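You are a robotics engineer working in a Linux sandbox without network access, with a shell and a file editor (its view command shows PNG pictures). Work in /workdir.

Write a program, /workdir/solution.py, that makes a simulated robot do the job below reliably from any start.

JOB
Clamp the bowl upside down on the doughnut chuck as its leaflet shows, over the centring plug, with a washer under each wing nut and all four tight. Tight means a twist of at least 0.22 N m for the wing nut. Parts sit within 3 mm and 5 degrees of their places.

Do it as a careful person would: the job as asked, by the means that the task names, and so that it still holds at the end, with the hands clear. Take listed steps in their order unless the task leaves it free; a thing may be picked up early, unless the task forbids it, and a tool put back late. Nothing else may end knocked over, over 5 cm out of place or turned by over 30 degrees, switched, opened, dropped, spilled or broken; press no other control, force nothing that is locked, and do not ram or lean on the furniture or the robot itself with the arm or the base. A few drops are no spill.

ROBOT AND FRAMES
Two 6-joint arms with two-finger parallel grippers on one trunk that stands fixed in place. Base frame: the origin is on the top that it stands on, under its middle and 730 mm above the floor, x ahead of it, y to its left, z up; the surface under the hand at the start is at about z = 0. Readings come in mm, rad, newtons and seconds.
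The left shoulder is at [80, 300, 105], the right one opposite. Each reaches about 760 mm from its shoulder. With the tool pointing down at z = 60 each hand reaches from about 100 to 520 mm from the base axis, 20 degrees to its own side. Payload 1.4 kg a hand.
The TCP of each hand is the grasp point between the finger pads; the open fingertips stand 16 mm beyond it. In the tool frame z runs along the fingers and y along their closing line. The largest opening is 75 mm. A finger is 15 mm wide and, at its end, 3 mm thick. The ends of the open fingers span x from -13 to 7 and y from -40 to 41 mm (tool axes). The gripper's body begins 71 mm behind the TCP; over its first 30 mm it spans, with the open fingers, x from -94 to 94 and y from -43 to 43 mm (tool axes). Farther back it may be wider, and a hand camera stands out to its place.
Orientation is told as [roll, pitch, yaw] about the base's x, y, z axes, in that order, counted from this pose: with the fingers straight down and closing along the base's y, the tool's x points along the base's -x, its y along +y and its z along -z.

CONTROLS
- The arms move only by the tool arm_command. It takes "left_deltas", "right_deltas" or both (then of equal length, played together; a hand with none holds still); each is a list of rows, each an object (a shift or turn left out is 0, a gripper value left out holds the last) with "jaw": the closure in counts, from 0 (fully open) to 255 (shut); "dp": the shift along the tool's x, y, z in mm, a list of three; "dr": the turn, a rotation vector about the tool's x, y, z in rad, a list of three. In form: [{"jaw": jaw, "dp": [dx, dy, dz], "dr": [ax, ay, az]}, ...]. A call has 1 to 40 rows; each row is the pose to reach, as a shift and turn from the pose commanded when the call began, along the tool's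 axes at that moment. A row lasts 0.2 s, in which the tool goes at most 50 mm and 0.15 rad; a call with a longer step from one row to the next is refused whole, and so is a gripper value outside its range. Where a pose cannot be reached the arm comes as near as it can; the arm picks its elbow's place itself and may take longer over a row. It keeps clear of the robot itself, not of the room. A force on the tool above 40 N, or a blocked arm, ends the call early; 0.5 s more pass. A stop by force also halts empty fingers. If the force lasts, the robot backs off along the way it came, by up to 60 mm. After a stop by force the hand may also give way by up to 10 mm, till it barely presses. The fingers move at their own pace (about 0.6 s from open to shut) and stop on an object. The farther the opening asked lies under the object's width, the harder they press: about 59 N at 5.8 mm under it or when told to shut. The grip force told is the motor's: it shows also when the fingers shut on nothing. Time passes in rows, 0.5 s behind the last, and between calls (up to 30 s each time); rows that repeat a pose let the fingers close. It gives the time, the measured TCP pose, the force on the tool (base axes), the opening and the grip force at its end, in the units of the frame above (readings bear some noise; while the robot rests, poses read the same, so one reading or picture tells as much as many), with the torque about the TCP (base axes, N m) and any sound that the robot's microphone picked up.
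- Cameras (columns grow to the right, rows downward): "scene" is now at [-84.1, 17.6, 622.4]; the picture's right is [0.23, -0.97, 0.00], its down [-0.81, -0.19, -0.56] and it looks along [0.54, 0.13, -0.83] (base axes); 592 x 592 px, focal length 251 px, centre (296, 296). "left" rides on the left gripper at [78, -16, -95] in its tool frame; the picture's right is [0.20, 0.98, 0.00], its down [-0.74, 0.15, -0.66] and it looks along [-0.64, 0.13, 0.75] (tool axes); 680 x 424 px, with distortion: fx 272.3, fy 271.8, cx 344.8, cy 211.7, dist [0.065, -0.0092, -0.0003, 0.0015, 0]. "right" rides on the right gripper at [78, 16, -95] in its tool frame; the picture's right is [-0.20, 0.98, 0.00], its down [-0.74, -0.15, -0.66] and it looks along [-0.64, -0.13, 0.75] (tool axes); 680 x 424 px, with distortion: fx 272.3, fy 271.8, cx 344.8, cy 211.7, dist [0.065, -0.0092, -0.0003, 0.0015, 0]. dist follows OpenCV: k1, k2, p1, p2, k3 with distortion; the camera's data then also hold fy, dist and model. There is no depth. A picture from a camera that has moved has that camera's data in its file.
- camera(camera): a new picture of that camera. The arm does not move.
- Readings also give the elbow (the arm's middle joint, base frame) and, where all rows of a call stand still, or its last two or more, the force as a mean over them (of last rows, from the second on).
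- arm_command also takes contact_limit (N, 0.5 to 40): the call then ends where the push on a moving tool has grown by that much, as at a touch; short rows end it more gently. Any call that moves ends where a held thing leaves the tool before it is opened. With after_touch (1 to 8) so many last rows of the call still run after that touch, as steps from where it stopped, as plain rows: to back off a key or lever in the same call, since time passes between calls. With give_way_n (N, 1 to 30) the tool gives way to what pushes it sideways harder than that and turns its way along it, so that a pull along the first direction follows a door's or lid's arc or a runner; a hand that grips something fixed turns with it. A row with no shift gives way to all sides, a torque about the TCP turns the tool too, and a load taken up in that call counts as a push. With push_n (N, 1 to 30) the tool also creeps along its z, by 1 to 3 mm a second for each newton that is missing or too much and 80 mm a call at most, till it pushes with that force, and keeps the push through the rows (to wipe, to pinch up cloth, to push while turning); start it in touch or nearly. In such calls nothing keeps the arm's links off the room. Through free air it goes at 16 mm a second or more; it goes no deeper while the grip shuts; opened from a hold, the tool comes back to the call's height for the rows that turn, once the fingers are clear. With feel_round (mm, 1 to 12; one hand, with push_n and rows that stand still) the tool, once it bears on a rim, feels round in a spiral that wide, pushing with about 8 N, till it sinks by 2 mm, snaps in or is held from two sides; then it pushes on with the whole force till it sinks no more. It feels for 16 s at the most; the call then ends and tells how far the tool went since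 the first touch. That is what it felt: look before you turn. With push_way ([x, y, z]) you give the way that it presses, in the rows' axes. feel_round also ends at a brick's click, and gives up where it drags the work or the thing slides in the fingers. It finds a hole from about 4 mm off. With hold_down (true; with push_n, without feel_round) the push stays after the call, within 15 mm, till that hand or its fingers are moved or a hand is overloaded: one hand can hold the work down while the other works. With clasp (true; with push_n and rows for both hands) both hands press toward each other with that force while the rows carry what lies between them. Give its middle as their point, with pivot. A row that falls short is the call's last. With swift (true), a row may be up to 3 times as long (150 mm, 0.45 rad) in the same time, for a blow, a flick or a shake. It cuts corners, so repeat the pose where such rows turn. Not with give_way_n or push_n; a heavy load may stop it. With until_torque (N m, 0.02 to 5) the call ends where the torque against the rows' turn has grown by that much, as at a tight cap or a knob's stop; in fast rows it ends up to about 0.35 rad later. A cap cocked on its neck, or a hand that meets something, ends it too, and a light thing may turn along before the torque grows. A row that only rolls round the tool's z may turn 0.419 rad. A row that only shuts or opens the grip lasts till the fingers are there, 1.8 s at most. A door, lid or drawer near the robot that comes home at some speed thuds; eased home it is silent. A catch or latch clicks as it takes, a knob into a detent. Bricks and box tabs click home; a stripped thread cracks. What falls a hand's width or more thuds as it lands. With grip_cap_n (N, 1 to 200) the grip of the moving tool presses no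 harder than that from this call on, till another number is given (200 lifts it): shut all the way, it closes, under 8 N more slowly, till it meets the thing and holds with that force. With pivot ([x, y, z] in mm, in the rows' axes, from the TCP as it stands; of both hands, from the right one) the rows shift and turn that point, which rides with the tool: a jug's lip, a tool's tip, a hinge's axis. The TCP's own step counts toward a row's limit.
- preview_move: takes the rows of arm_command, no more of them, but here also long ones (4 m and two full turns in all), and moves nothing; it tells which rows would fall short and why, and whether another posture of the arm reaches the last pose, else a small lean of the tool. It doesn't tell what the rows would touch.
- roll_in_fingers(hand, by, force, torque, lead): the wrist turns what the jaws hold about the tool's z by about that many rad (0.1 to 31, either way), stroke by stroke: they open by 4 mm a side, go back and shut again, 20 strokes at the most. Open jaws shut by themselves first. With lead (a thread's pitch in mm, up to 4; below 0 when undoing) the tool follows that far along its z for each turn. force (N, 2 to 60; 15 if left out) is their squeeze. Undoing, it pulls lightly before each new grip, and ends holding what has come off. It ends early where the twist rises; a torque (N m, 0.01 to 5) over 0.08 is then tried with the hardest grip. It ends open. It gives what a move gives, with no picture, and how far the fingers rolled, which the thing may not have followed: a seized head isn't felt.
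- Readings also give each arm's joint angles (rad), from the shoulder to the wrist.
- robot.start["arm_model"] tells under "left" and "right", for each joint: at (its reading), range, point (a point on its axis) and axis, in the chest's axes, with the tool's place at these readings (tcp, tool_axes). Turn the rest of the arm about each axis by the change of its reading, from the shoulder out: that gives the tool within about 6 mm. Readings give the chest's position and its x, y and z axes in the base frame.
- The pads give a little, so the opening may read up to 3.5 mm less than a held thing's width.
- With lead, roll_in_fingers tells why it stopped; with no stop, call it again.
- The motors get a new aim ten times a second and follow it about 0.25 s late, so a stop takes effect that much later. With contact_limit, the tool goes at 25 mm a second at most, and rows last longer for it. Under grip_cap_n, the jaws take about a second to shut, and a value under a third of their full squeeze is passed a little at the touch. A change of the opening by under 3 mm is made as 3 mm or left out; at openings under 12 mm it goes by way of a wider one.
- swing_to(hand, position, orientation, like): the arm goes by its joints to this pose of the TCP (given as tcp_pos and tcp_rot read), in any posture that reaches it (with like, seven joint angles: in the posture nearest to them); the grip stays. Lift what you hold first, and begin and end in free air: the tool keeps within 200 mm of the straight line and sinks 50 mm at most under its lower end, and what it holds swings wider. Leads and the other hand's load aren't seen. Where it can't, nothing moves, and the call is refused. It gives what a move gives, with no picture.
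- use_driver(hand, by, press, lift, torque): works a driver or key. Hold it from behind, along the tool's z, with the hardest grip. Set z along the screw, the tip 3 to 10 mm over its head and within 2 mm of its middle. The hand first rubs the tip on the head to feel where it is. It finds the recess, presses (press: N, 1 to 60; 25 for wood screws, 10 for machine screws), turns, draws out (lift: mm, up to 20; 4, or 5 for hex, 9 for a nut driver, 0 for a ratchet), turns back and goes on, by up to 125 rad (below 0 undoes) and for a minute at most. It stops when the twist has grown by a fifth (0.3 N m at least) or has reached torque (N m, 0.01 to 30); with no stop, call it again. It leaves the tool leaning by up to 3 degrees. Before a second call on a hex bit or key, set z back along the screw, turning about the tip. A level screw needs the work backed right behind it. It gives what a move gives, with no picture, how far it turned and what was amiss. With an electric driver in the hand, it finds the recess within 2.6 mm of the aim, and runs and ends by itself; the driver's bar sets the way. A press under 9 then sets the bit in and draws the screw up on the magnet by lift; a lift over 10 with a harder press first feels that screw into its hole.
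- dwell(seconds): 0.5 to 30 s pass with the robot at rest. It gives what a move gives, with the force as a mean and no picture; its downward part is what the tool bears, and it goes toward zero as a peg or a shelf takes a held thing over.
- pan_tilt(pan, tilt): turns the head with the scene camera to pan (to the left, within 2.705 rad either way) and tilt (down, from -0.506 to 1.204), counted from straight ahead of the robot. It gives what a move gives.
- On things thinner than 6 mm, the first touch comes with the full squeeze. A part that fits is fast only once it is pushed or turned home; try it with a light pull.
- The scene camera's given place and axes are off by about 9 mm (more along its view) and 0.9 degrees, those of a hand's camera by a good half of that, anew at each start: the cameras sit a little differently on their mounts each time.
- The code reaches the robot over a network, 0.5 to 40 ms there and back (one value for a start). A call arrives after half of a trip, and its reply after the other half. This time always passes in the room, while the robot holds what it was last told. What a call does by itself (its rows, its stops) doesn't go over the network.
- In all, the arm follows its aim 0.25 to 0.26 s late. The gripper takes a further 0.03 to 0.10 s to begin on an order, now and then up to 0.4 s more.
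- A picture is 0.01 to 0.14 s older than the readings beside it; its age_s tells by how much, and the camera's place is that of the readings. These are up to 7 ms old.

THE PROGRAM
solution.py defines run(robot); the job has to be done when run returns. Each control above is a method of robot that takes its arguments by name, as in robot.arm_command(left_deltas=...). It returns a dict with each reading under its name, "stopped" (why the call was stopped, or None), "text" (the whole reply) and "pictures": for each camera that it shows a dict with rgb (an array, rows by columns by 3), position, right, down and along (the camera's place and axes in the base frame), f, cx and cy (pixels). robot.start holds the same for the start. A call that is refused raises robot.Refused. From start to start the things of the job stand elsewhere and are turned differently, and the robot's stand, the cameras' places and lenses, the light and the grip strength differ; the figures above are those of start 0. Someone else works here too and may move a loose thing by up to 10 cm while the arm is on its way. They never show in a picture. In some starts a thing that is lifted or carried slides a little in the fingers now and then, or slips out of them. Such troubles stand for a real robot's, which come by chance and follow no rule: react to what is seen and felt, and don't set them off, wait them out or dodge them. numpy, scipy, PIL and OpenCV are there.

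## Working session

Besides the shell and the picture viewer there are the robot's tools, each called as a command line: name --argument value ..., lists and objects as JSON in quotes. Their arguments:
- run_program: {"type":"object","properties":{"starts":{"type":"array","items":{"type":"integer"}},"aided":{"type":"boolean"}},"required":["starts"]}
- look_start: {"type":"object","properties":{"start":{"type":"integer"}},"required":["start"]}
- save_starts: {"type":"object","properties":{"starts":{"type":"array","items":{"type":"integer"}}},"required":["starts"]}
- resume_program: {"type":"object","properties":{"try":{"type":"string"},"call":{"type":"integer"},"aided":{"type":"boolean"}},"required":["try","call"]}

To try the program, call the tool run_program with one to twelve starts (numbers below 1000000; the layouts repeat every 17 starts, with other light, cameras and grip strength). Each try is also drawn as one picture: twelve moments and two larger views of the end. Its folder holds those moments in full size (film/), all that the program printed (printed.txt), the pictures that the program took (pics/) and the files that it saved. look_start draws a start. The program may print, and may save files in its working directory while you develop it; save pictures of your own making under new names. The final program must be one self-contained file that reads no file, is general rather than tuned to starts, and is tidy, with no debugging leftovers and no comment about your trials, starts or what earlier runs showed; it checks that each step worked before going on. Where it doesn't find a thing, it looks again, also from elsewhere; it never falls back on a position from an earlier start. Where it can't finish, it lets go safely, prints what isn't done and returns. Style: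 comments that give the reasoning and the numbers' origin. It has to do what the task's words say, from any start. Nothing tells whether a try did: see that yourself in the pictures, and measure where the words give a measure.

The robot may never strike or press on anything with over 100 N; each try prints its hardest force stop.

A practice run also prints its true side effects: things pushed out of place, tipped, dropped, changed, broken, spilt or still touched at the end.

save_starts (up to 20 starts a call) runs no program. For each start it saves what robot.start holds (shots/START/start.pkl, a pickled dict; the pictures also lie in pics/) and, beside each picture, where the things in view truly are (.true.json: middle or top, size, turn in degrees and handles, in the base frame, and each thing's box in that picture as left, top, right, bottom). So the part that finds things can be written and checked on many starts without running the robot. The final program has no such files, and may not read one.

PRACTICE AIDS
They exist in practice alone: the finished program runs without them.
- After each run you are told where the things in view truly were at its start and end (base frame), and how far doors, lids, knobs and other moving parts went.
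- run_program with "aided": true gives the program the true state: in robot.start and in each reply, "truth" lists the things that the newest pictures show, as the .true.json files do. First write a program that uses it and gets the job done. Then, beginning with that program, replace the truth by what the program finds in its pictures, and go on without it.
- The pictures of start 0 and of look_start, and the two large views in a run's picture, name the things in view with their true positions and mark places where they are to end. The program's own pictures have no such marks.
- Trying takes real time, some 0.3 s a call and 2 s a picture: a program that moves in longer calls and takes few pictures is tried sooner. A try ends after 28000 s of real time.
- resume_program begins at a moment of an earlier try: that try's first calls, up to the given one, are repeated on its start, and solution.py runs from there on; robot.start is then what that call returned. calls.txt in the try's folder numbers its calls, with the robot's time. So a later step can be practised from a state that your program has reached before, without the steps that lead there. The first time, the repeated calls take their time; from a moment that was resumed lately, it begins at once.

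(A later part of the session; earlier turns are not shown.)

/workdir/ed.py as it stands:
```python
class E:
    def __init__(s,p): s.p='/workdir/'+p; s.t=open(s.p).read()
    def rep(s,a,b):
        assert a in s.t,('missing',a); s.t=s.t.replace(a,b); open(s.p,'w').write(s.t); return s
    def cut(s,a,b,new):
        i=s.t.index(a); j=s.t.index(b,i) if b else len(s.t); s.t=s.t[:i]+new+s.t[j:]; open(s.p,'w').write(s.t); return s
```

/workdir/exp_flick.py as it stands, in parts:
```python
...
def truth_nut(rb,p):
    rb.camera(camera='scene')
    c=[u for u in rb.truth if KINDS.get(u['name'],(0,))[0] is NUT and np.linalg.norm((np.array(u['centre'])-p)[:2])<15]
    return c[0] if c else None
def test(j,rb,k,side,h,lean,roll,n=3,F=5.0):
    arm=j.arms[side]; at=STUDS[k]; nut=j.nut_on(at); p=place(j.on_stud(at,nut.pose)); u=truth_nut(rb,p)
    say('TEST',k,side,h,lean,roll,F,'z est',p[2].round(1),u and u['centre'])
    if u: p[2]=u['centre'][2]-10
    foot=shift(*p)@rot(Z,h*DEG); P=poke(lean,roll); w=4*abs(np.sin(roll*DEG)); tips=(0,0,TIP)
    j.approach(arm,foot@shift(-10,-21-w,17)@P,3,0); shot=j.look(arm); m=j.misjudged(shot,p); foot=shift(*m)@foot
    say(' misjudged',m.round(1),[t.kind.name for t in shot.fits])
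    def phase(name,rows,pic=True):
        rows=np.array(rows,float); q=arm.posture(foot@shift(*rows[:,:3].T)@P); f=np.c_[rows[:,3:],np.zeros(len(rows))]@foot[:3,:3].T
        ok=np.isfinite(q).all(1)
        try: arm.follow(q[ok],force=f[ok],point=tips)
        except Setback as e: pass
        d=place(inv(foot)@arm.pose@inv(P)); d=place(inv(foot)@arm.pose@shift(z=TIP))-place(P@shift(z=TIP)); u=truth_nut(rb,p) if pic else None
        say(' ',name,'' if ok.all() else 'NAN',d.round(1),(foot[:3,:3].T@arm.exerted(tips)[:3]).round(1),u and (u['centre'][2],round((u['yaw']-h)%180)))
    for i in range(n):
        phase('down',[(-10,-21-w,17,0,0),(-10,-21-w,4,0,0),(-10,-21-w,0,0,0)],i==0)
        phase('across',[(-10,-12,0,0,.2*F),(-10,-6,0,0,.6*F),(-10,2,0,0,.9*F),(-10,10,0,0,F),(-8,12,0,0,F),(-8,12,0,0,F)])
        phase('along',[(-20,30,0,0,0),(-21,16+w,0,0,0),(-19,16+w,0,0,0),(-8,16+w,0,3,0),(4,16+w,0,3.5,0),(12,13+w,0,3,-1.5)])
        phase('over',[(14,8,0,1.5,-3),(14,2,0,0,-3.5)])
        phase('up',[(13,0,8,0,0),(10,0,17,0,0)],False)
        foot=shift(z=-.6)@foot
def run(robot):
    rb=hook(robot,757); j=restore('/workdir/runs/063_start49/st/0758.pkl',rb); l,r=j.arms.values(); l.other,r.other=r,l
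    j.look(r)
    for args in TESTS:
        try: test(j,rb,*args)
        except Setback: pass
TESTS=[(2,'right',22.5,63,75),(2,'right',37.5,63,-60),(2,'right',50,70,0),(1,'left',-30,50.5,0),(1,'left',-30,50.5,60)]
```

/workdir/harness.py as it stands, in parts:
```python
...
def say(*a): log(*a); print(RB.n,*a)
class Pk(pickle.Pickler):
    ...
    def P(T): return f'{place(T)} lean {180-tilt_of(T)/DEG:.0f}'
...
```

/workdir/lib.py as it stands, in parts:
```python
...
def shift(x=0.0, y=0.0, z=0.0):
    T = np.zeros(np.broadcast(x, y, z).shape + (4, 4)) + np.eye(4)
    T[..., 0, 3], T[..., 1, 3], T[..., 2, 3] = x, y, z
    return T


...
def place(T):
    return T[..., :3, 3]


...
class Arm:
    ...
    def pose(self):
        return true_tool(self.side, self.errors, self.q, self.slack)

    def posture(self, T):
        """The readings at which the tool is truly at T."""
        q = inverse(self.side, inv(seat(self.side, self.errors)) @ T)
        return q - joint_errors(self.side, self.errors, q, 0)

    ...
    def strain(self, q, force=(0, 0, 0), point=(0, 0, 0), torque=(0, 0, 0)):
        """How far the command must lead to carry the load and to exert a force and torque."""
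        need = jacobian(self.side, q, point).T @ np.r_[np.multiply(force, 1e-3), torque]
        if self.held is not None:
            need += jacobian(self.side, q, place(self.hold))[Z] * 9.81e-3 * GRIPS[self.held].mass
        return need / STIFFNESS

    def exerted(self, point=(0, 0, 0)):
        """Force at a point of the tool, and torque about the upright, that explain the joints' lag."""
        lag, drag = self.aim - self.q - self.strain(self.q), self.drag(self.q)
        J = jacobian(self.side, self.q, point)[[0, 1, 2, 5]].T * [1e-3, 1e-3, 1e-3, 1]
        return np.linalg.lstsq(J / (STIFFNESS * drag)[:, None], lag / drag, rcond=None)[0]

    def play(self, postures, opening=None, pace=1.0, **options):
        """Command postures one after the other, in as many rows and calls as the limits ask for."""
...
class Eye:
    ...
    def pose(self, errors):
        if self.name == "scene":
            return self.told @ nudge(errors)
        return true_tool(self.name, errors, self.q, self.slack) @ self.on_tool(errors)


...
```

```bash
cd /workdir; head -48 runs/064_start49/printed.txt
```

```text
759 TEST 2 right 22.5 63 75 5.0 z est 101.5 [692.0, -2.0, 112.0]
761  misjudged [0. 0. 0.] ['washer', 'wing nut']
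763   down  [ -9.9 -26.1   3.8] [ 1.9  0.2 -0.9] (112.0, 98)
765   across  [-14.   54.    3.9] [ 1.   0.6 -0.2] (112.0, 98)
767   along  [19.   2.1  7.3] [ 0.4 -0.4 -0.2] (112.0, 98)
769   over  [ 19.5 -19.7   5.2] [-1.3 -1.7  0. ] (112.0, 98)
770   up  [11.  -7.6 11.5] [-1.1  0.7 -0. ] None
771   down  [ -8.7 -21.9  -1.4] [ 1.4 -0.2 -0.4] None
773   across  [-14.8  55.2   0.8] [0.3 0.3 0. ] (112.0, 98)
775   along  [18.8  2.1  8.3] [ 2.  -0.4 -0.9] (112.0, 98)
777   over  [ 19.5 -21.1   6.2] [-1.2 -1.9  0. ] (112.0, 98)
778   up  [11.5 -6.6  9.5] [-0.9  0.6 -0.1] None
779   down  [ -7.7 -20.3   0.7] [ 0.8 -0.8 -0.2] None
781   across  [-14.1  55.4   2.2] [0.1 0.1 0. ] (112.0, 98)
783   along  [18.3  1.9  7.3] [-1.5 -0.5  0.5] (112.0, 98)
785   over  [ 19.3 -20.8   6.8] [-1.2 -1.5 -0.1] (112.0, 98)
786   up  [10.1 -5.5 10.6] [-0.5  0.3  0.1] None
787 TEST 2 right 37.5 63 -60 5.0 z est 101.5 [692.0, -2.0, 112.0]
789  misjudged [-1.2  0.9 -0. ] ['chuck', 'ring', 'bowl', 'leaflet', 'washer', 'wing nut']
791   down  [-10.  -27.5   0.9] [ 2.8 -0.6 -1.6] (112.0, 82)
793   across  [-2.7 55.3 -6.7] [-0.3  0.3  0.3] (112.0, 82)
795   along  [18.4 12.7 10.6] [ 0.9 -1.  -0.6] (112.0, 82)
797   over  [  8.5 -28.1   3.5] [ 0.3 -0.7 -0.5] (112.0, 82)
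798   up  [ 9.5 -8.4 13.6] [-3.6  1.5  1.9] None
799   down  [ -7.3 -20.6   1.7] [ 2.2 -1.2 -1.4] None
801   across  [-2.6 53.2 -7.5] [ 0.8  0.4 -0.2] (112.0, 82)
803   along  [17.8 13.5 11.3] [-0.9 -0.9  0.1] (112.0, 82)
805   over  [  9.8 -25.8   6.2] [ 1.9 -1.5 -1.5] (112.0, 82)
806   up  [ 9.1 -6.7 12.2] [-2.9  1.   1.7] None
807   down  [ -7.8 -21.5  -1.9] [ 1.2 -0.7 -0.8] None
809   across  [-3.  54.5 -6.5] [-0.4  0.3  0.3] (112.0, 82)
811   along  [18.3 12.4 10.8] [ 0.9 -1.1 -0.6] (112.0, 82)
813   over  [  9.5 -26.6   3.7] [-2.1 -0.3  0.4] (112.0, 82)
814   up  [ 8.5 -8.6 13.7] [-3.7  1.6  2. ] None
815 TEST 2 right 50 70 0 5.0 z est 101.5 [692.0, -2.0, 112.0]
817  misjudged [-0.2  0.5  0.3] ['ring', 'bowl', 'leaflet', 'washer', 'washer', 'wing nut']
819   down  [-10.6 -19.6  -2.9] [-0.6  0.1  0.5] (112.0, 70)
821   across  [-2.4 53.7 -8.8] [0.4 0.2 0.2] (112.0, 70)
823   along  [15.8  9.4 10.2] [ 3.2 -1.4 -1. ] (112.0, 39)
825   over  [  9.  -27.1   5.7] [ 0.9 -1.1 -0.9] (112.0, 39)
826   up  [ 7.7 -6.6 26.8] [ 2.6 -0.2 -0.9] None
827   down  [ -6.7 -19.2  21.4] [-0.1 -0.2 -1.1] None
829   across  [ -2.8  52.1 -10.5] [ 0.2  0.3 -0.1] (112.0, 31)
831   along  [16.3  7.9  9.1] [ 1.5 -0.7 -0.8] (112.0, 28)
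833   over  [15.3 -1.3 -1.5] [-2.2 -3.4  0.7] (112.0, 1)
834   up  [ 8.8  1.5 21.6] [ 2.9 -1.1 -0.5] None
835   down  [ -8.1 -20.2  13.5] [-1.   0.2 -0.9] None
837   across  [ -0.7  52.4 -13.7] [-3.5  1.2  2.3] (112.0, 0)
```

```bash
cd /workdir && python3 - <<'EOF'
from ed import E
E('exp_flick.py').rep("(-8,16+w,0,3,0),(4,16+w,0,3.5,0),(12,13+w,0,3,-1.5)])","(-8,16+w,0,0,0),(4,16+w,0,0,0),(16,14+w,0,0,0)])").rep("[(14,8,0,1.5,-3),(14,2,0,0,-3.5)]","[(17,10,0,0,-2),(17,4,0,0,-3.5)]").rep("TESTS=[(2,'right',22.5,63,75),(2,'right',37.5,63,-60),(2,'right',50,70,0),(1,'left',-30,50.5,0),(1,'left',-30,50.5,60)]","TESTS=[(2,'right',22.5,63,75,4),(2,'right',37.5,63,-60,4),(1,'left',-30,50.5,0,4),(1,'left',-30,50.5,60,4)]")
EOF
cp exp_flick.py solution.py
```

```text
(no output)
```

resume_program --try "063_start49" --call 757 --aided true

```text
start 49: the program ran to its end; ended at 1718 s after 146 calls; force stops 0; side effects: none; picture: runs/065_start49/film.png
truly, at the start (base frame, mm): centring plug middle [603.0, -106.0, 13.0], turned 6.0 degrees; turned bowl middle [796.0, 123.0, 28.0], turned -153.0 degrees; plywood clamp ring middle [413.0, 339.0, 15.0], turned 2.0 degrees; steel washer middle [100.0, -48.0, 19.0], turned -2.0 degrees; steel washer middle [156.0, -50.0, 19.0], turned -2.0 degrees; steel washer middle [212.0, -52.0, 19.0], turned -2.0 degrees; steel washer middle [268.0, -55.0, 19.0], turned -2.0 degrees; wing nut middle [334.0, -51.0, 6.0], turned 118.0 degrees; wing nut middle [262.0, -131.0, 6.0], turned 136.0 degrees; wing nut middle [393.0, -29.0, 6.0], turned -153.0 degrees; wing nut middle [125.0, 64.0, 6.0], turned 37.0 degrees; ring rest middle [278.0, 259.0, 8.0], turned -7.0 degrees; long peg board middle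 [185.0, -27.0, 11.0], turned -2.0 degrees; chuck leaflet middle [760.0, 334.0, 133.0], turned 0.0 degrees
truly, at the end (base frame, mm): turned bowl middle [636.0, 55.0, 76.0], turned -167.0 degrees; plywood clamp ring middle [635.0, 55.0, 86.0], turned 0.0 degrees; steel washer middle [691.0, -1.0, 95.0], turned -106.0 degrees; steel washer middle [578.0, -1.0, 93.0], turned -75.0 degrees; wing nut middle [334.0, -51.0, 6.0], turned 118.0 degrees; wing nut middle [578.0, -2.0, 108.0], turned 152.0 degrees; wing nut middle [692.0, -2.0, 110.0], turned -141.0 degrees; chuck leaflet middle [760.0, 334.0, 133.0], turned 0.0 degrees; ring rest middle [277.0, 259.0, 8.0], turned -7.0 degrees; long peg board middle [184.0, -27.0, 11.0], turned -2.0 degrees
5.0 z est 94.5 [578.0, -2.0, 110.0]
834  misjudged [-0.2 -0.4 -0.6] ['ring', 'bowl', 'washer', 'washer']
836   down  [ -9.1 -18.   -1.5] [ 0.2 -0.2 -0.2] (110.0, 16)
838   across  [-9.9 53.4  2.1] [-0.3 -0.3  0.6] (109.0, 120)
840   along  [14.4 21.4  0.5] [-0.1 -1.1 -0.1] (109.0, 97)
842   over  [14.7 17.9  1.4] [ 0.4 -5.5  0.2] (109.0, 97)
843   up  [10.7 18.6  5.8] [-4.  -2.8  4.1] None
844   down  [ -9.3 -17.7  -5.5] [ 0.2 -0.6 -0.1] None
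846   across  [-9.4 50.1 -1.1] [-0.1  0.1  0.3] (109.0, 126)
848   along  [15.7 19.2 -1.3] [-1.5 -0.9  0.8] (109.0, 124)
850   over  [17.5 -6.3  1.6] [-0.1 -2.7 -0.1] (109.0, 123)
851   up  [10.3  1.1 11.8] [-2.2 -0.3  2.5] None
852   down  [ -9.5 -19.4  -2.6] [-0.  -0.4 -0.1] None
854   across  [-8.5 49.7  4.9] [ 0.8  0.3 -0.8] (109.0, 118)
856   along  [16.1 21.9  0.5] [-0.1 -1.2 -0.2] (109.0, 100)
858   over  [16.2 18.1  1.5] [ 0.9 -5.5 -0.3] (109.0, 100)
859   up  [ 9.9 18.   6.6] [-2.9 -2.5  3.5] None
860   down  [ -9.4 -19.2  -1.7] [ 0.4 -0.3 -0.4] None
862   across  [-9.6 52.5  1.7] [-0.2 -0.2  0.3] (109.0, 117)
864   along  [15.1 22.3 -0.6] [ 1.2 -1.2 -1. ] (109.0, 97)
866   over  [15.2 18.6  0.1] [ 0.5 -5.6  0.2] (109.0, 97)
867   up  [ 9.5 18.8  6.6] [-3.1 -2.8  3.7] None
868 TEST 1 left -30 50.5 60 5.0 z est 94.5 [578.0, -2.0, 109.0]
870  misjudged [-0.6 -0.5 -0.9] ['ring', 'washer']
872   down  [-10.  -23.    1.3] [ 1.  -0.1 -0.5] (109.0, 103)
874   across  [-12.8  49.7   0.4] [-0.1 -0.1  0.4] (109.0, 103)
876   along  [12.7 24.6 -1. ] [ 0.9 -1.  -0. ] (109.0, 62)
878   over  [16.1  3.7  1.3] [-1.2 -4.   1.5] (109.0, 179)
879   up  [11.   3.8 15. ] [-1.1 -0.8  1.1] None
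880   down  [ -8.4 -23.4  -0.8] [ 1.3 -0.2 -0.6] None
882   across  [-14.   49.8  -4.6] [-0.7 -0.3  0.9] (109.0, 132)
884   along  [15.  22.6 -3.1] [-0.3 -0.9  0.1] (109.0, 110)
886   over  [ 19.6 -11.2   2.7] [-0.8 -2.2 -0.1] (109.0, 110)
887   up  [ 9.4 -1.  11.3] [-2.4 -0.4  1.7] None
888   down  [ -8.9 -22.3   0.5] [ 0.8 -0.4 -0.3] None
890   across  [-12.3  49.4  -1.5] [-1.  -0.1  0.9] (109.0, 110)
892   along  [ 7.6 20.9 -9.9] [ 0.6 -0.7  1. ] (108.0, 69)
894   over  [ 8.3 14.1 -9.1] [-0.9 -5.3  3. ] (108.0, 61)
895   up  [5.8 5.6 7.6] [-1.1 -1.   1.8] None
896   down  [ -8.9 -23.7  -0.8] [ 0.2 -0.2  0. ] None
898   across  [-12.8  48.6  -0.9] [-0.3 -0.   0.4] (108.0, 53)
900   along  [13.6 21.  -3. ] [-0.4 -0.7  0.7] (108.0, 50)
902   over  [15.4  6.7 -1.1] [-1.8 -4.4  2.4] (108.0, 4)
903   up  [10.2  5.9 10.6] [-1.6 -1.1  1.8] None
```

```bash
cd /workdir; grep -v "  up " runs/065_start49/printed.txt | head -40
```

```text
759 TEST 2 right 22.5 63 75 5.0 z est 101.4 [692.0, -2.0, 112.0]
761  misjudged [ 0. -0.  0.] ['washer', 'wing nut']
763   down  [ -9.4 -27.3   2.8] [ 2.7  0.2 -1. ] (112.0, 98)
765   across  [-14.   55.5   5.7] [ 1.2  0.5 -0.5] (112.0, 98)
767   along  [15.8 24.4  3.2] [-1.8 -1.2  0.5] (112.0, 72)
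769   over  [ 19.6 -28.    4.2] [ 1.4 -0.4 -0.9] (112.0, 70)
771   down  [ -9.4 -23.   -1.4] [ 1.5 -0.3 -0.3] None
773   across  [-15.1  54.6   0.6] [ 0.5  0.3 -0.1] (112.0, 70)
775   along  [14.5 23.9 -0.2] [-0.4 -0.9  0.3] (112.0, 56)
777   over  [17.1  7.3  0.5] [-0.1 -4.5  0.3] (111.0, 14)
779   down  [ -8.3 -23.6   1.2] [ 1.4 -0.1 -0.6] None
781   across  [-15.7  59.9   1. ] [-1.7 -0.8  1.3] (111.0, 118)
783   along  [15.3 22.9  0.8] [-2.9 -1.2  1.2] (111.0, 114)
785   over  [ 20.2 -17.9   6.6] [ 0.2 -1.5 -0.7] (111.0, 112)
787   down  [ -9.8 -22.2  -1.2] [ 0.7 -0.3 -0.2] None
789   across  [-14.2  55.7   6. ] [ 0.2  0.2 -0.1] (111.0, 112)
791   along  [13.  24.2 -1.5] [ 0.7 -0.9  0.1] (111.0, 62)
793   over  [16.1  6.9  0.2] [-1.  -4.5  1.1] (111.0, 14)
795 TEST 2 right 37.5 63 -60 5.0 z est 101.5 [692.0, -2.0, 111.0]
797  misjudged [-1.3  0.9  0.3] ['chuck', 'ring', 'bowl', 'leaflet', 'washer']
799   down  [ -9.6 -26.9   4.3] [ 4.  -0.9 -2.2] (111.0, 178)
801   across  [-2.4 55.7 -7.1] [-0.2  0.1  0.4] (111.0, 114)
803   along  [ 10.9  20.1 -12.4] [ 1.2 -0.1  0.2] (110.0, 60)
805   over  [ 13.6   9.6 -11.7] [ 1.9 -5.1 -0.4] (110.0, 46)
807   down  [ -8.6 -24.7   0.8] [ 3.7 -1.1 -2.1] None
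809   across  [-3.5 55.  -4.2] [ 0.9  0.1 -0.3] (110.0, 46)
811   along  [14.9 18.9 -2.3] [ 2.3 -0.4 -1.1] (110.0, 40)
813   over  [16.   3.5 -2.2] [-0.  -4.2 -0.2] (110.0, 8)
815   down  [ -8.7 -23.3  -2.2] [ 2.1 -0.6 -1.1] None
817   across  [-2.4 53.6 -5. ] [-0.7  0.4  0.3] (110.0, 116)
819   along  [ 12.   19.6 -12. ] [ 2.9 -0.5 -0.7] (110.0, 58)
821   over  [ 13.1   8.7 -11.7] [ 2.1 -4.9 -0.4] (110.0, 44)
823   down  [ -9.  -22.9  -1.1] [ 1.8 -0.8 -1.2] None
825   across  [-3.1 53.5 -6.7] [ 0.7  0.5 -0.1] (110.0, 44)
827   along  [15.1 17.7 -2.2] [ 3.5 -0.4 -1.7] (110.0, 40)
829   over  [17.   2.4 -2.3] [-0.6 -3.9 -0.1] (110.0, 2)
831 TEST 1 left -30 50.5 0 5.0 z est 94.5 [578.0, -2.0, 110.0]
834  misjudged [-0.2 -0.4 -0.6] ['ring', 'bowl', 'washer', 'washer']
836   down  [ -9.1 -18.   -1.5] [ 0.2 -0.2 -0.2] (110.0, 16)
838   across  [-9.9 53.4  2.1] [-0.3 -0.3  0.6] (109.0, 120)
```

```bash
cd /workdir && python3 - <<'EOF'
from ed import E
E('exp_flick.py').cut("    for i in range(n):","def run(robot)","""    def tip(): return place(inv(foot)@arm.pose@shift(z=TIP))-place(P@shift(z=TIP))
    for i in range(n):
        phase('across',[(0,-10,19,0,0),(-10,-21-w,17,0,0),(-10,-21-w,4,0,0),(-10,-21-w,0,0,0),(-10,-12,0,0,.2*F),(-10,-6,0,0,.6*F),(-10,2,0,0,.9*F),(-10,10,0,0,F),(-8,12,0,0,F),(-8,12,0,0,F),(-20,30,0,0,0),(-22,9+w,0,0,0),(-20,9+w,0,0,0),(-15,12+w,0,0,0),(-8,13+w,0,0,0)])
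        out=[]
        for x,y,f in [(-2,13+w,0),(4,13+w,0),(9,12+w,0),(13,9+w,-1),(15,5+w,-2),(16,1+w,-1)]:
            q=arm.posture(foot@shift(x,y)@P)
            try: arm.play([q+arm.aim-arm.q+arm.strain(q,f*foot[:3,1],tips)])
            except Setback: pass
            out.append(f'{tip().round().astype(int)}{(foot[:3,:3].T@arm.exerted(tips)[:3])[:2].round(1)}')
        u=truth_nut(rb,p); say('   ',*out,u and round((u['yaw']-h)%180))
        foot=shift(z=-.6)@foot
    phase('up',[(13,4,8,0,0),(10,0,17,0,0)],False)
""").rep("(0,-10,19,0,0),(-10,-21-w,17,0,0),","(12,4,12,0,0),(6,0,19,0,0),(-10,-21-w,17,0,0),")
EOF
tail -22 exp_flick.py | head -8 | cut -c1-150; cp exp_flick.py solution.py
```

```text
        except Setback as e: pass
        d=place(inv(foot)@arm.pose@inv(P)); d=place(inv(foot)@arm.pose@shift(z=TIP))-place(P@shift(z=TIP)); u=truth_nut(rb,p) if pic else None
        say(' ',name,'' if ok.all() else 'NAN',d.round(1),(foot[:3,:3].T@arm.exerted(tips)[:3]).round(1),u and (u['centre'][2],round((u['yaw']-h)%180)
    def tip(): return place(inv(foot)@arm.pose@shift(z=TIP))-place(P@shift(z=TIP))
    for i in range(n):
        phase('across',[(12,4,12,0,0),(6,0,19,0,0),(-10,-21-w,17,0,0),(-10,-21-w,4,0,0),(-10,-21-w,0,0,0),(-10,-12,0,0,.2*F),(-10,-6,0,0,.6*F),(-10,2,
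        out=[]
        for x,y,f in [(-2,13+w,0),(4,13+w,0),(9,12+w,0),(13,9+w,-1),(15,5+w,-2),(16,1+w,-1)]:
```

resume_program --try "063_start49" --call 757 --aided true

```text
start 49: the program ran to its end; ended at 1749 s after 162 calls; force stops 0; side effects: none; picture: runs/066_start49/film.png
truly, at the start (base frame, mm): centring plug middle [603.0, -106.0, 13.0], turned 6.0 degrees; turned bowl middle [796.0, 123.0, 28.0], turned -153.0 degrees; plywood clamp ring middle [413.0, 339.0, 15.0], turned 2.0 degrees; steel washer middle [100.0, -48.0, 19.0], turned -2.0 degrees; steel washer middle [156.0, -50.0, 19.0], turned -2.0 degrees; steel washer middle [212.0, -52.0, 19.0], turned -2.0 degrees; steel washer middle [268.0, -55.0, 19.0], turned -2.0 degrees; wing nut middle [334.0, -51.0, 6.0], turned 118.0 degrees; wing nut middle [262.0, -131.0, 6.0], turned 136.0 degrees; wing nut middle [393.0, -29.0, 6.0], turned -153.0 degrees; wing nut middle [125.0, 64.0, 6.0], turned 37.0 degrees; ring rest middle [278.0, 259.0, 8.0], turned -7.0 degrees; long peg board middle [185.0, -27.0, 11.0], turned -2.0 degrees; chuck leaflet middle [760.0, 334.0, 133.0], turned 0.0 degrees
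truly, at the end (base frame, mm): turned bowl middle [636.0, 55.0, 76.0], turned -167.0 degrees; plywood clamp ring middle [635.0, 55.0, 86.0], turned 0.0 degrees; steel washer middle [691.0, -1.0, 95.0], turned -106.0 degrees; steel washer middle [578.0, -1.0, 93.0], turned -75.0 degrees; wing nut middle [334.0, -51.0, 6.0], turned 118.0 degrees; wing nut middle [578.0, -2.0, 106.0], turned -34.0 degrees; wing nut middle [692.0, -2.0, 109.0], turned 52.0 degrees; chuck leaflet middle [760.0, 334.0, 133.0], turned 0.0 degrees; ring rest middle [277.0, 259.0, 8.0], turned -7.0 degrees; long peg board middle [184.0, -27.0, 11.0], turned -2.0 degrees
] [11 14 -6][ 5.1 -2.1] [13  8 -5][ 5.8 -4.5] [17  3  0][ 4.7 -5.5] 0
821   across  [-8.3 14.6  1.2] [ 1.2 -0.  -0.9] (109.0, 120)
828     [-5 16 -8][ 0.9 -0. ] [ 1 20 -9][ 1.4 -0.5] [ 5 20 -9][ 3.8 -1.1] [13 16 -9][ 6.  -3.1] [14 13 -8][ 5.2 -5.9] [17 10 -7][ 3.3 -7.4] 44
830   across  [-7.2 16.2 -0.5] [ 0.8  0.2 -0.7] (109.0, 40)
837     [-2 16 -1][ 1.3 -0.1] [ 4 16  0][ 2.3 -0.4] [ 8 15 -1][ 0.6 -0.1] [11 14 -2][ 1.5 -1.3] [13  6 -1][ 4.2 -4. ] [14  5 -1][ 3.9 -5.2] 14
838   up  [11.6  5.9 12.1] [-1.7 -0.7  1.4] None
839 TEST 1 left -30 50.5 0 5.0 z est 94.5 [578.0, -2.0, 110.0]
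842  misjudged [ 0.2  0.2 -0.7] ['ring', 'bowl', 'washer', 'washer']
844   across  [-9.9 13.5  0.4] [ 0.6 -0.1 -0.7] (109.0, 122)
851     [-5 14  1][ 2.8 -0.2] [ 3 14  1][ 3.3 -0.3] [ 9 12  1][ 3.3 -0.3] [12  7  1][ 2.8 -0.9] [18  1 -2][ 3.3 -2.6] [18  0 -1][ 2.7 -3.7] 179
853   across  [-8.3 13.7 -2.7] [-1.   0.1  0.5] (109.0, 112)
860     [-7 11 -5][1.  0.3] [-2 12 -7][3.  0.4] [ 5 17 -3][ 4.3 -0.1] [26  5 18][ 1.5 -0.8] [ 16 -11   1][ 0.2 -0.8] [ 17 -11   0][-1.2 -0.2] 61
862   across  [-7.6 14.5 -2.5] [-0.1  0.  -0.1] (108.0, 56)
869     [-2 13  0][0.3 0.1] [ 4 14  1][0.8 0. ] [ 6 13  0][ 1.3 -0.1] [9 9 0][ 2.8 -1.2] [16  2  1][ 1.3 -3. ] [18 -1  0][ 0.9 -3.8] 177
871   across  [-8.4 13.8 -3.6] [-0.6 -0.   0.3] (108.0, 115)
878     [-7 13 -5][ 0.7 -0.1] [-2 11 -6][1.9 0.3] [ 5 18 -4][ 3.7 -0.3] [25  3 14][ 1.2 -0.6] [ 19 -12   6][ 0.2 -0.6] [16 -8  1][-0.6 -0.4] 66
879   up  [10.6 -0.1 11.5] [-2.6 -0.2  2.8] None
880 TEST 1 left -30 50.5 60 5.0 z est 94.5 [578.0, -2.0, 108.0]
882  misjudged [ 0.1  0.2 -1. ] ['ring', 'washer']
884   across  [-8.  17.5 -3.3] [-0.1  0.1 -0.3] (108.0, 66)
891     [-2 18  2][ 0.6 -0.1] [ 4 17 -1][ 0.1 -0.2] [ 5 18 -4][-0.4 -0.7] [ 9 14 -4][ 0.7 -1.9] [12  8 -2][ 0.2 -3.9] [14  2 -1][ 1.1 -4.6] 175
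893   across  [-9.9 19.6 -2. ] [-0.5 -0.5  0.2] (107.0, 140)
900     [-7 20 -2][ 2.7 -0.6] [-1 23 -2][ 4.  -1.4] [10 24 -2][ 3.7 -2.5] [13 21 -1][ 1.2 -5.1] [18 -5  3][ 0.9 -5.5] [18 -5  3][ 0.4 -5.4] 147
902   across  [-11.4  16.8  -6. ] [-0.7  0.1  0.4] (107.0, 131)
909     [-8 16 -8][1.3 0.3] [-1 17 -5][3.  0.5] [16 22 11][ 0.9 -0.6] [20  5 10][-0.7 -0.8] [16 -8  0][-0.8 -0.8] [16 -5 -1][-0.9 -0.7] 64
911   across  [-8.4 17.3 -3.4] [-0.7 -0.   0.1] (107.0, 65)
918     [-2 17  1][-0.2 -0.2] [ 4 16  0][ 0.2 -0.2] [ 5 17 -4][ 1.3 -0.3] [ 9 15 -5][ 0.9 -1.5] [14  7  0][ 0.9 -3.5] [16  2  1][ 0.9 -4.3] 176
919   up  [ 9.4 -0.  11.9] [-2.2 -0.5  1.7] None
```

```bash
cd /workdir; grep -v "  up " runs/066_start49/printed.txt | head -24 | tr -s ' '
```

```text
759 TEST 2 right 22.5 63 75 5.0 z est 101.4 [692.0, -2.0, 112.0]
761 misjudged [ 0. -0. -0.] ['washer', 'wing nut']
763 across [-8.3 19.2 -2.5] [ 1. 0.2 -0.7] (112.0, 98)
770 [-3 18 -1][1.1 0.2] [ -1 18 -10][3.1 0. ] [ 8 20 2][ 5.1 -0.2] [17 5 8][ 3.3 -0.5] [ 19 -14 2][ 1.7 -0.4] [18 -9 2][1.2 0.1] 58
772 across [-7.7 19.2 -1.2] [-0.5 -0. -0.1] (112.0, 68)
779 [-2 18 0][-0.9 -0.1] [ 3 18 0][-0.9 -0.1] [ 6 20 -7][ 2.2 -0.2] [12 15 0][ 1.8 -1.9] [16 5 0][ 2.1 -3.8] [16 2 1][ 1.3 -5. ] 174
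781 across [-8.2 17.6 3.1] [ 1.2 0.4 -1. ] (111.0, 116)
788 [-3 18 -3][1. 0.2] [ 0 18 -14][3.8 0. ] [ 4 17 -15][5.3 0.1] [ 4 15 -15][ 7.2 -1. ] [ 7 13 -14][ 7.9 -3.6] [ 10 14 -13][ 8.8 -5.8] 44
790 across [-8.5 18.1 -1.3] [ 0.3 0.1 -0.2] (111.0, 116)
797 [ -6 18 -12][ 0.3 -0.1] [ 2 21 0][ 4.4 -0. ] [10 21 4][ 4.6 -0.3] [17 5 8][ 0.3 -0.8] [ 19 -13 2][ 1.5 -0.4] [ 18 -10 1][ 0.4 -0.3] 56
799 TEST 2 right 37.5 63 -60 5.0 z est 101.6 [692.0, -2.0, 110.0]
801 misjudged [-1. 0.4 -0.5] ['chuck', 'ring', 'bowl', 'leaflet', 'washer']
803 across [-8.1 13.8 -0.4] [ 1. 0.1 -0.8] (110.0, 8)
810 [-3 16 -1][ 1.3 -0.1] [ 4 15 1][ 1.3 -0.1] [ 9 15 -1][-0.7 0.1] [14 10 2][ 1.8 -1.1] [14 5 1][ 2.9 -3.2] [14 4 1][ 1. -4.1] 6
812 across [-7.9 14.6 -1.6] [ 1.1 0.3 -0.7] (110.0, 114)
819 [-5 16 -1][1.9 0.1] [ 3 18 -5][ 2.3 -0.3] [ 6 17 -6][ 2.1 -0.2] [11 14 -6][ 5.1 -2.1] [13 8 -5][ 5.8 -4.5] [17 3 0][ 4.7 -5.5] 0
821 across [-8.3 14.6 1.2] [ 1.2 -0. -0.9] (109.0, 120)
828 [-5 16 -8][ 0.9 -0. ] [ 1 20 -9][ 1.4 -0.5] [ 5 20 -9][ 3.8 -1.1] [13 16 -9][ 6. -3.1] [14 13 -8][ 5.2 -5.9] [17 10 -7][ 3.3 -7.4] 44
830 across [-7.2 16.2 -0.5] [ 0.8 0.2 -0.7] (109.0, 40)
837 [-2 16 -1][ 1.3 -0.1] [ 4 16 0][ 2.3 -0.4] [ 8 15 -1][ 0.6 -0.1] [11 14 -2][ 1.5 -1.3] [13 6 -1][ 4.2 -4. ] [14 5 -1][ 3.9 -5.2] 14
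839 TEST 1 left -30 50.5 0 5.0 z est 94.5 [578.0, -2.0, 110.0]
842 misjudged [ 0.2 0.2 -0.7] ['ring', 'bowl', 'washer', 'washer']
844 across [-9.9 13.5 0.4] [ 0.6 -0.1 -0.7] (109.0, 122)
851 [-5 14 1][ 2.8 -0.2] [ 3 14 1][ 3.3 -0.3] [ 9 12 1][ 3.3 -0.3] [12 7 1][ 2.8 -0.9] [18 1 -2][ 3.3 -2.6] [18 0 -1][ 2.7 -3.7] 179
```

```bash
cd /workdir && cp exp_flick.py exp_flick_closed.py && python3 - <<'EOF'
from ed import E
E('exp_flick.py').cut("    for i in range(n):","    phase('up'","""    for i in range(n):
        phase('across',[(12,4,12,0,0),(6,0,19,0,0),(-10,-21-w,17,0,0),(-10,-21-w,4,0,0),(-10,-21-w,0,0,0),(-10,-12,0,0,.2*F),(-10,-6,0,0,.6*F),(-10,2,0,0,.9*F),(-10,10,0,0,F),(-8,12,0,0,F),(-8,12,0,0,F),(-20,30,0,0,0),(-22,9+w,0,0,0),(-20,9+w,0,0,0),(-15,12+w,0,0,0)],i==0)
        phase('along',[(-8,12+w,0,0,0),(-3,12+w,0,0,0),(2,12+w,0,1.5,0),(7,12+w,0,2.5,-.5),(11,11+w,0,3,-1),(13,10+w,0,3,-1.5)])
        phase('over',[(8,11+w,14,0,0),(-6,13+w,14,0,0),(-8,13+w,2,0,0),(-4,13+w,0,0,0),(5,13+w,0,0,0),(10,12+w,0,.5,-.5),(13,9+w,0,1,-2),(15,5+w,0,1,-4),(16,2,0,.5,-4.5),(16,2,0,.5,-4.5)])
        foot=shift(z=-.6)@foot
""")
EOF
cp exp_flick.py solution.py
```

```text
(no output)
```

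resume_program --try "063_start49" --call 757 --aided true

```text
start 49: the program ran to its end; ended at 1744 s after 102 calls; force stops 0; side effects: none; picture: runs/067_start49/film.png
truly, at the start (base frame, mm): centring plug middle [603.0, -106.0, 13.0], turned 6.0 degrees; turned bowl middle [796.0, 123.0, 28.0], turned -153.0 degrees; plywood clamp ring middle [413.0, 339.0, 15.0], turned 2.0 degrees; steel washer middle [100.0, -48.0, 19.0], turned -2.0 degrees; steel washer middle [156.0, -50.0, 19.0], turned -2.0 degrees; steel washer middle [212.0, -52.0, 19.0], turned -2.0 degrees; steel washer middle [268.0, -55.0, 19.0], turned -2.0 degrees; wing nut middle [334.0, -51.0, 6.0], turned 118.0 degrees; wing nut middle [262.0, -131.0, 6.0], turned 136.0 degrees; wing nut middle [393.0, -29.0, 6.0], turned -153.0 degrees; wing nut middle [125.0, 64.0, 6.0], turned 37.0 degrees; ring rest middle [278.0, 259.0, 8.0], turned -7.0 degrees; long peg board middle [185.0, -27.0, 11.0], turned -2.0 degrees; chuck leaflet middle [760.0, 334.0, 133.0], turned 0.0 degrees
truly, at the end (base frame, mm): turned bowl middle [636.0, 55.0, 76.0], turned -167.0 degrees; plywood clamp ring middle [635.0, 55.0, 86.0], turned 0.0 degrees; steel washer middle [691.0, -1.0, 95.0], turned -106.0 degrees; steel washer middle [578.0, -1.0, 93.0], turned -75.0 degrees; wing nut middle [334.0, -51.0, 6.0], turned 118.0 degrees; wing nut middle [578.0, -2.0, 106.0], turned 150.0 degrees; wing nut middle [692.0, -2.0, 107.0], turned -120.0 degrees; chuck leaflet middle [760.0, 334.0, 133.0], turned 0.0 degrees; ring rest middle [277.0, 259.0, 8.0], turned -7.0 degrees; long peg board middle [184.0, -27.0, 11.0], turned -2.0 degrees
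4  16.8   2.2] [ 1.3  0.1 -1. ] (109.0, 122)
790   along  [12.1  7.9  5.2] [ 5.6 -1.5 -1.6] (109.0, 36)
792   over  [  8.5 -39.4   7.4] [ 1.2 -0.1 -0.4] (109.0, 26)
793   across  [-14.   15.8   1.8] [ 2.3  0.1 -1.4] None
795   along  [11.8  7.5  3.4] [ 5.7 -1.5 -1.6] (108.0, 34)
797   over  [  9.2 -37.9   7.8] [ 2.5 -0.6 -1.1] (108.0, 34)
798   across  [-14.2  14.3   2.1] [ 1.   0.2 -1. ] None
800   along  [10.9  7.8  3. ] [ 4.5 -1.5 -1. ] (108.0, 38)
802   over  [  9.3 -36.7   8.3] [ 1.2 -0.6 -0.6] (108.0, 28)
803   across  [-14.6  15.8  -0.4] [ 1.3  0.1 -0.9] None
805   along  [11.3  7.5  4.7] [ 5.9 -1.6 -1.7] (107.0, 40)
807   over  [  8.9 -39.1   6.7] [ 2.2 -0.6 -0.9] (107.0, 26)
808   up  [10.3 -4.1 15.2] [-1.9  0.4  1.3] None
809 TEST 1 left -30 50.5 0 5.0 z est 94.5 [578.0, -2.0, 110.0]
812  misjudged [-0.3 -0.6 -0.6] ['ring', 'bowl', 'washer', 'washer']
814   across  [-15.5  12.9  -0.2] [-0.6  0.1 -0. ] (109.0, 120)
816   along  [3.4 2.9 0.8] [ 7.5 -0.8 -2.8] (109.0, 119)
818   over  [ 19.3 -12.    8.1] [ 0.3 -2.9 -0.7] (109.0, 120)
819   across  [-14.5  13.8   0.4] [-1.  -0.   0.1] None
821   along  [3.4 4.5 0.5] [ 7.4 -1.  -2.7] (109.0, 105)
823   over  [ 17.2 -30.2   4. ] [ 0.3 -0.7 -0.4] (109.0, 67)
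824   across  [-15.   14.4  -0.6] [-0.5 -0.1 -0. ] None
826   along  [13.5  7.5  5.5] [ 4.3 -1.3 -1.6] (109.0, 34)
828   over  [17.  -0.9  1.4] [ 0.7 -4.2 -0.3] (109.0, 176)
829   across  [-14.7  13.8   1.7] [-0.2  0.  -0.4] None
831   along  [9.  7.2 2. ] [ 4.4 -1.3 -1.1] (108.0, 45)
833   over  [ 11.1 -16.6   3.8] [ 1.9 -2.7 -0.8] (108.0, 36)
834   up  [ 9.5  0.1 13. ] [-1.2 -0.4  1.8] None
835 TEST 1 left -30 50.5 60 5.0 z est 94.5 [578.0, -2.0, 108.0]
837  misjudged [-0.3 -0.4 -0.5] ['ring', 'washer', 'wing nut']
839   across  [-14.9  16.4   1.2] [ 0.   0.2 -0.5] (108.0, 118)
841   along  [ 8.8 13.2 -6.7] [ 2.9 -1.6  0.6] (108.0, 48)
843   over  [11.6  4.2 -5.1] [-0.5 -5.2  1.8] (108.0, 8)
844   across  [-14.8  17.7   0.5] [ 0.2  0.1 -0.8] None
846   along  [14.9 20.7 -3. ] [ 1.4 -2.8  0.6] (107.0, 54)
848   over  [12.3  3.8 -3.9] [-0.9 -5.   1.9] (107.0, 6)
849   across  [-15.8  16.6  -1.6] [ 0.7  0.2 -0.8] None
851   along  [ 5.7 13.5 -8.1] [ 4.2 -1.6 -0.2] (107.0, 61)
853   over  [ 9.7  5.5 -4.3] [ 0.4 -5.2  1.5] (106.0, 21)
854   across  [-15.6  16.9   1.1] [ 1.   0.3 -1.2] None
856   along  [ 7.9 13.8 -7.6] [ 3.1 -1.7  0.6] (106.0, 52)
858   over  [12.   3.3 -4.4] [-0.6 -5.   2.2] (106.0, 0)
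859   up  [ 9.2  3.6 13.3] [-3.3 -1.   2.5] None
```

```bash
cd /workdir; grep -v -E "  up |None" runs/067_start49/printed.txt | head -16 | tr -s ' '
```

```text
759 TEST 2 right 22.5 63 75 5.0 z est 101.5 [692.0, -2.0, 112.0]
761 misjudged [ 0. -0. 0.] ['washer', 'wing nut']
763 across [-14.2 19. 1.7] [-0.4 0. -0.4] (112.0, 98)
765 along [15.8 12.6 3.3] [ 1.7 -2. 0.2] (112.0, 34)
767 over [15.9 3.4 -1.5] [ 0.5 -5.2 0.9] (111.0, 178)
770 along [ 6.4 14.4 -14. ] [ 4.1 -2. 0.6] (111.0, 74)
772 over [17.7 -7.3 5.3] [ 0. -3.8 0.3] (111.0, 142)
775 along [ 4.7 13.3 -15.6] [ 5.1 -1.7 0.3] (110.0, 78)
777 over [ 19.1 -36.5 8.8] [ 2.8 -0.6 -1.2] (110.0, 168)
780 along [ 5.6 12.7 -10. ] [ 6.7 -1.4 -0.4] (110.0, 54)
782 over [18.6 -6.3 5.3] [-0.7 -4.3 0.7] (109.0, 148)
784 TEST 2 right 37.5 63 -60 5.0 z est 101.5 [692.0, -2.0, 109.0]
786 misjudged [-1.2 0.8 0.3] ['chuck', 'ring', 'bowl', 'leaflet', 'washer']
788 across [-14.4 16.8 2.2] [ 1.3 0.1 -1. ] (109.0, 122)
790 along [12.1 7.9 5.2] [ 5.6 -1.5 -1.6] (109.0, 36)
792 over [ 8.5 -39.4 7.4] [ 1.2 -0.1 -0.4] (109.0, 26)
```

```bash
cd /workdir; awk '$1>=698 && $1<=758' runs/063_start49/log.txt | cut -c1-170
```

```text
698 look right peg b 0.77 wing  0.75 | miss wing 
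698 close look wing nut [182.85 125.23   7.48]
700 look right peg b 0.78 wing  0.88 | miss wing 
700 plan right wing nut [198.57 115.99  17.23] lean 26 w 37.8 -> None
702 look right peg b 0.74 wing  0.83 | miss wing 
704 settle 0.53 in 1
706 shut 37.8 24.4 [197.98 117.6   17.28] lean 27
709 look right ring 0.55 bowl 0.63 leafl 0.60 washe 0.42 washe 0.74 | miss wing 
709 in hand [ 1.07 -0.12  0.94] [ 0.19  0.11 -0.48] vs truth [ 2.48 -1.03 -0.67]
718 settle 0.31 in 8
719 lower to 99.5 stays 3.9 [-0.25 -0.25  0.52  0.08]
720 rub (0.5, 0.15) [ 2.78 -0.68 -4.13]
721   turn 15 twist 0.11 0.21 z 100.5 [681.15  -8.62 117.76] lean 69
724   turn -15 twist -0.11 -0.18 z 102.9 [685.01 -11.22 120.43] lean 68
725 look right ring 0.78 bowl 0.51 leafl 0.49 | miss wing 
725 in hand [0.94 0.   0.86] [ 0.01 -0.73 -0.  ] vs truth [ 2.12 -0.3  -0.29]
734 settle 0.91 in 8
735 lower to 99.5 stays 3.2 [-1.26 -0.81  1.21  0.01]
736 rub (0.7, 0.15) [ 3.73 -0.57 -5.33]
737   turn 15 twist 0.07 0.24 z 99.8 [681.26  -8.8  118.39] lean 69
740   turn -15 twist -0.05 -0.17 z 110.5 [683.63  -9.55 129.23] lean 68
741 look right ring 0.72 bowl 0.61 leafl 0.56 washe 0.79 | miss wing 
741 in hand [-0.12  0.06 -0.05] [-0.07  0.51  0.28] vs truth [ 2.77 -0.47  0.62]
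750 settle 1.71 in 8
751 lower to 99.5 stays 3.2 [-0.5  -0.22  0.73  0.03]
752 rub (0.9, 0.15) [ 2.35 -0.54 -4.79]
753   turn 15 twist 0.05 0.17 z 101.3 [680.87  -8.62 119.69] lean 69
758 look right bowl 0.47 leafl 0.54 washe 0.72 wing  0.50 | miss wing 
```

```bash
cd /workdir && sed -n 110,205p src/k_plan.py; awk '$1>=565 && $1<=625' runs/063_start49/log.txt | grep -E "plan|hand|shut|SETB" | cut -c1-190
```

```text
    def plan(self, things, goal_costs):
        """The first leg of the cheapest way for one of these things. goal_costs are by arm and grasp."""
        kind = things[0].kind
        grip, arms = GRIPS[kind], list(self.arms.values())
        # Pads that close on the flat ends of a lying nut's boss turn it square, so they may come askew.
        skews = (0, 20, -20) if kind is NUT else (0,)
        turns = np.concatenate([alike(kind) @ shift(z=6) @ rot(Y, skew * DEG) @ shift(z=-6) for skew in skews])
        takes = np.array([self.table(kind, Stop(thing.pose @ turns, RISE, 0), but=thing) for thing in things])
        takes[:, :, len(alike(kind)):] += np.where(grip.widths == BOSS, 1, np.inf)
        for count in (0, 8, 40):
            hubs = self.hubs(kind, count)
            onward = goal_costs[None]
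            if hubs:
                puts = [self.table(kind, put) for put, _ in hubs]
                down = np.array([table.min(axis=1) for table in puts])
                up = np.array([(table if put is take else self.table(kind, take)).min(axis=1)
                               for table, (put, take) in zip(puts, hubs)])
                for _ in range(3):
                    value = RELAY + (up + onward.min(axis=0) + grip.costs).min(axis=(1, 2))
                    onward = np.vstack([goal_costs[None], down + value[:, None, None]])
            total = takes + onward.min(axis=0)[:, None] + grip.costs
            which, a, turn, g = np.unravel_index(np.argmin(total), total.shape)
            if total.min() < (np.inf if count else 2 * RELAY):
                hub = np.argmin(onward[:, a, g]) - 1
                put = None if hub < 0 else hubs[hub][0].poses[np.argmin(puts[hub][a, :, g])]
                return Leg(arms[a], things[which], turns[turn], grip.grasps[g], grip.widths[g], grip.openings[g], put)
        return self.plan_push(things, onward.min(axis=0) + grip.costs)

    def way_to_push(self, thing, move, count):
        """The best of so many random ways to set the shut fingertips behind a thing and push it along, or None.

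        Rolled about the fingers, the hand has its camera at the side and can lean farther than for a grasp.
        """
        def touching(turns, spots):
            corners = apply(turns, FINGERTIPS)
            return shift(*(spots - corners[np.arange(len(turns)), corners[..., Z].argmin(axis=1)]).T) @ turns

        # Friction keeps the fingertips in their place on a rim that they meet up to 25 degrees aslant.
        yaw, lean, roll, aslant = self.rng.uniform((-180, -30, -105, -25), (180, 86, 105, 25), (count, 4)).T * DEG
        turns = pointing(yaw, lean) @ rot(Z, roll)
        radius, height = self.rng.choice(RIMS[thing.kind], count).T
        spots = thing.middle * [1, 1, 0] + place(rot(Z, heading(move) + aslant) @ shift(-radius - 2, 0, height))
        starts, options = touching(turns, spots), [(np.inf, None)]
        for arm in self.arms.values():
            first = (self.costs(arm, starts, 20, 0) + self.costs(arm, shift(*-RUN_UP * unit(move)) @ starts, 20, 0, thing)
                     + 8 * aslant ** 2)
            k = np.repeat(np.argsort(first)[:20], 50)
            # In a narrow place the hand has to swing round the fingertips on the way.
            swings = self.rng.normal(0, (0, 0, 0, 0.08, 0.08, 0.16), (len(k), 6))
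            ends, middles = (touching(nudge(share * swings) @ turns[k], spots[k] + share * move) for share in (1, 0.5))
            costs = first[k] + sum(self.costs(arm, tools, 20, 0, thing) for tools in (middles, ends)) + 3 * np.linalg.norm(swings, axis=1)
            best = np.argmin(costs)
            options.append((costs[best], Push(arm, thing, *inv(thing.pose) @ [starts[k[best]], ends[best]], move)))
        return min(options, key=lambda option: option[0])[1]

    def ways_to_rake(self, leg, grasps=None):
        """Poses of the ring standing behind a knob, its top toward it and leaning over it, and their costs by arm, pose and grasp.

        Hanging from a level hand like a hoe, the ring reaches 50 mm farther than the fingers do, and the hand passes over the studs.
        """
        thing, ring = self.all_of(leg.kind)[0], self.all_of(RING)
        radius, height = KNOBS[leg.kind]
        tilts = np.arange(0, 25, 6) * DEG
        starts = (shift(*thing.middle[:2], height) @ rot(Z, heading(leg.move)) @ shift(-radius - RAKE_RUN_UP)
                  @ rot(Y, np.pi / 2 + tilts) @ inv(shift(*RING_EDGE)))
        ends = shift(*leg.move + RAKE_RUN_UP * unit(leg.move)) @ starts
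        balls = balls_of(RING, np.eye(4))
        obstacles = HEAD_POST + self.walls() + [o for other in self.things if other not in [thing, *ring] for o in other.obstacles()]
        room = (distance_to(obstacles, apply(np.linspace(starts, ends, 5), balls[:, :3])) - balls[:, 3]).min(axis=(0, 2))
        extra = np.repeat(np.where(room > 3, 20 / np.abs(room), np.inf), len(ROUND))
        starts, ends = ((poses[:, None] @ ROUND).reshape(-1, 4, 4) for poses in (starts, ends))
        return starts, sum(self.table(RING, Stop(poses, RISE, extra), grasps) for poses in (starts, ends)) / 2

    def plan_push(self, things, onward):
        """No hand can take these things where they lie: find a way to push one along the bench to where one can."""
        kind, options = things[0].kind, []
        foot = 12 if kind is NUT else kind.solids[0][1][X]
        fineness = 1 if kind.small else 2  # a large thing has less choice
        for thing, way in itertools.product(things, rot(Z, np.arange(0, 2 * np.pi, STRIDE / fineness))[:, :3, X]):
            ends = [(np.inf, thing, way)]
            for length in range(24, 125, 12 // fineness):
                path = thing.middle * [1, 1, 0] + np.linspace(0, length, 8)[:, None] * way + 5 * UP
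                room = distance_to(self.obstacles(but=thing, top=False), path) - foot
                if (self.floor_under(thing.middle) == 0 and room.min() > min(room[0], 3) - 2
                        and self.beyond_bench(path[-1]) < max(25, foot - 10)):
                    takes = self.table(kind, Stop(shift(*length * way) @ thing.pose @ alike(kind), RISE, 0), but=thing)
                    ends.append(((takes + onward[:, None]).min() + length / 100, thing, length * way))
            options.append(min(ends, key=lambda end: end[0]))
        options = sorted((option for option in options if option[0] < np.inf), key=lambda option: option[0])
        for count, (_, thing, move) in itertools.product((10000, 80000), options):
            push = self.way_to_push(thing, move, count)
            if push:
                return push
            if kind in KNOBS and self.ways_to_rake(Rake(kind, move))[1].min() < np.inf:
                return Rake(kind, move)
        raise Setback(f"no way to bring the {kind.name} to its place")
565 plan left wing nut [129.57  62.81  15.74] lean 7 w 37.8 -> ('[332.21  96.17  16.95] lean 5', 'tilt 96')
575 shut 37.8 24.8 [130.43  64.63  16.45] lean 6
578 in hand [0. 0. 0.] [0. 0. 0.] vs truth [ 2.9   0.13 -0.85]
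585 plan right wing nut [334.26  93.81  17.16] lean 26 w 37.8 -> None
592 shut 37.8 22.5 [335.03  95.49  16.92] lean 27
595 in hand [ 2.04 -0.08  1.79] [ 0.22 -0.71 -0.65] vs truth [ 2.33  0.32 -0.5 ]
607 in hand [-0.05  1.27  1.85] [-3.16 -5.44  4.86] vs truth [3.13 1.56 0.99]
607 SETBACK the wing nut has slid too far in the fingers
609 in hand [ 0.25  0.11 -0.37] [-0.07 -0.55 -0.05] vs truth [ 2.23  1.48 -1.04]
616 plan right wing nut [ 268.28 -168.61   16.75] lean 20 w 37.8 -> None
621 shut 37.8 22.5 [ 268.32 -169.68   18.55] lean 22
624 in hand [ 0.24  0.69 -3.19] [-0.48 13.49  1.55] vs truth [2.72 0.22 1.1 ]
624 SETBACK the wing nut has slid too far in the fingers
```

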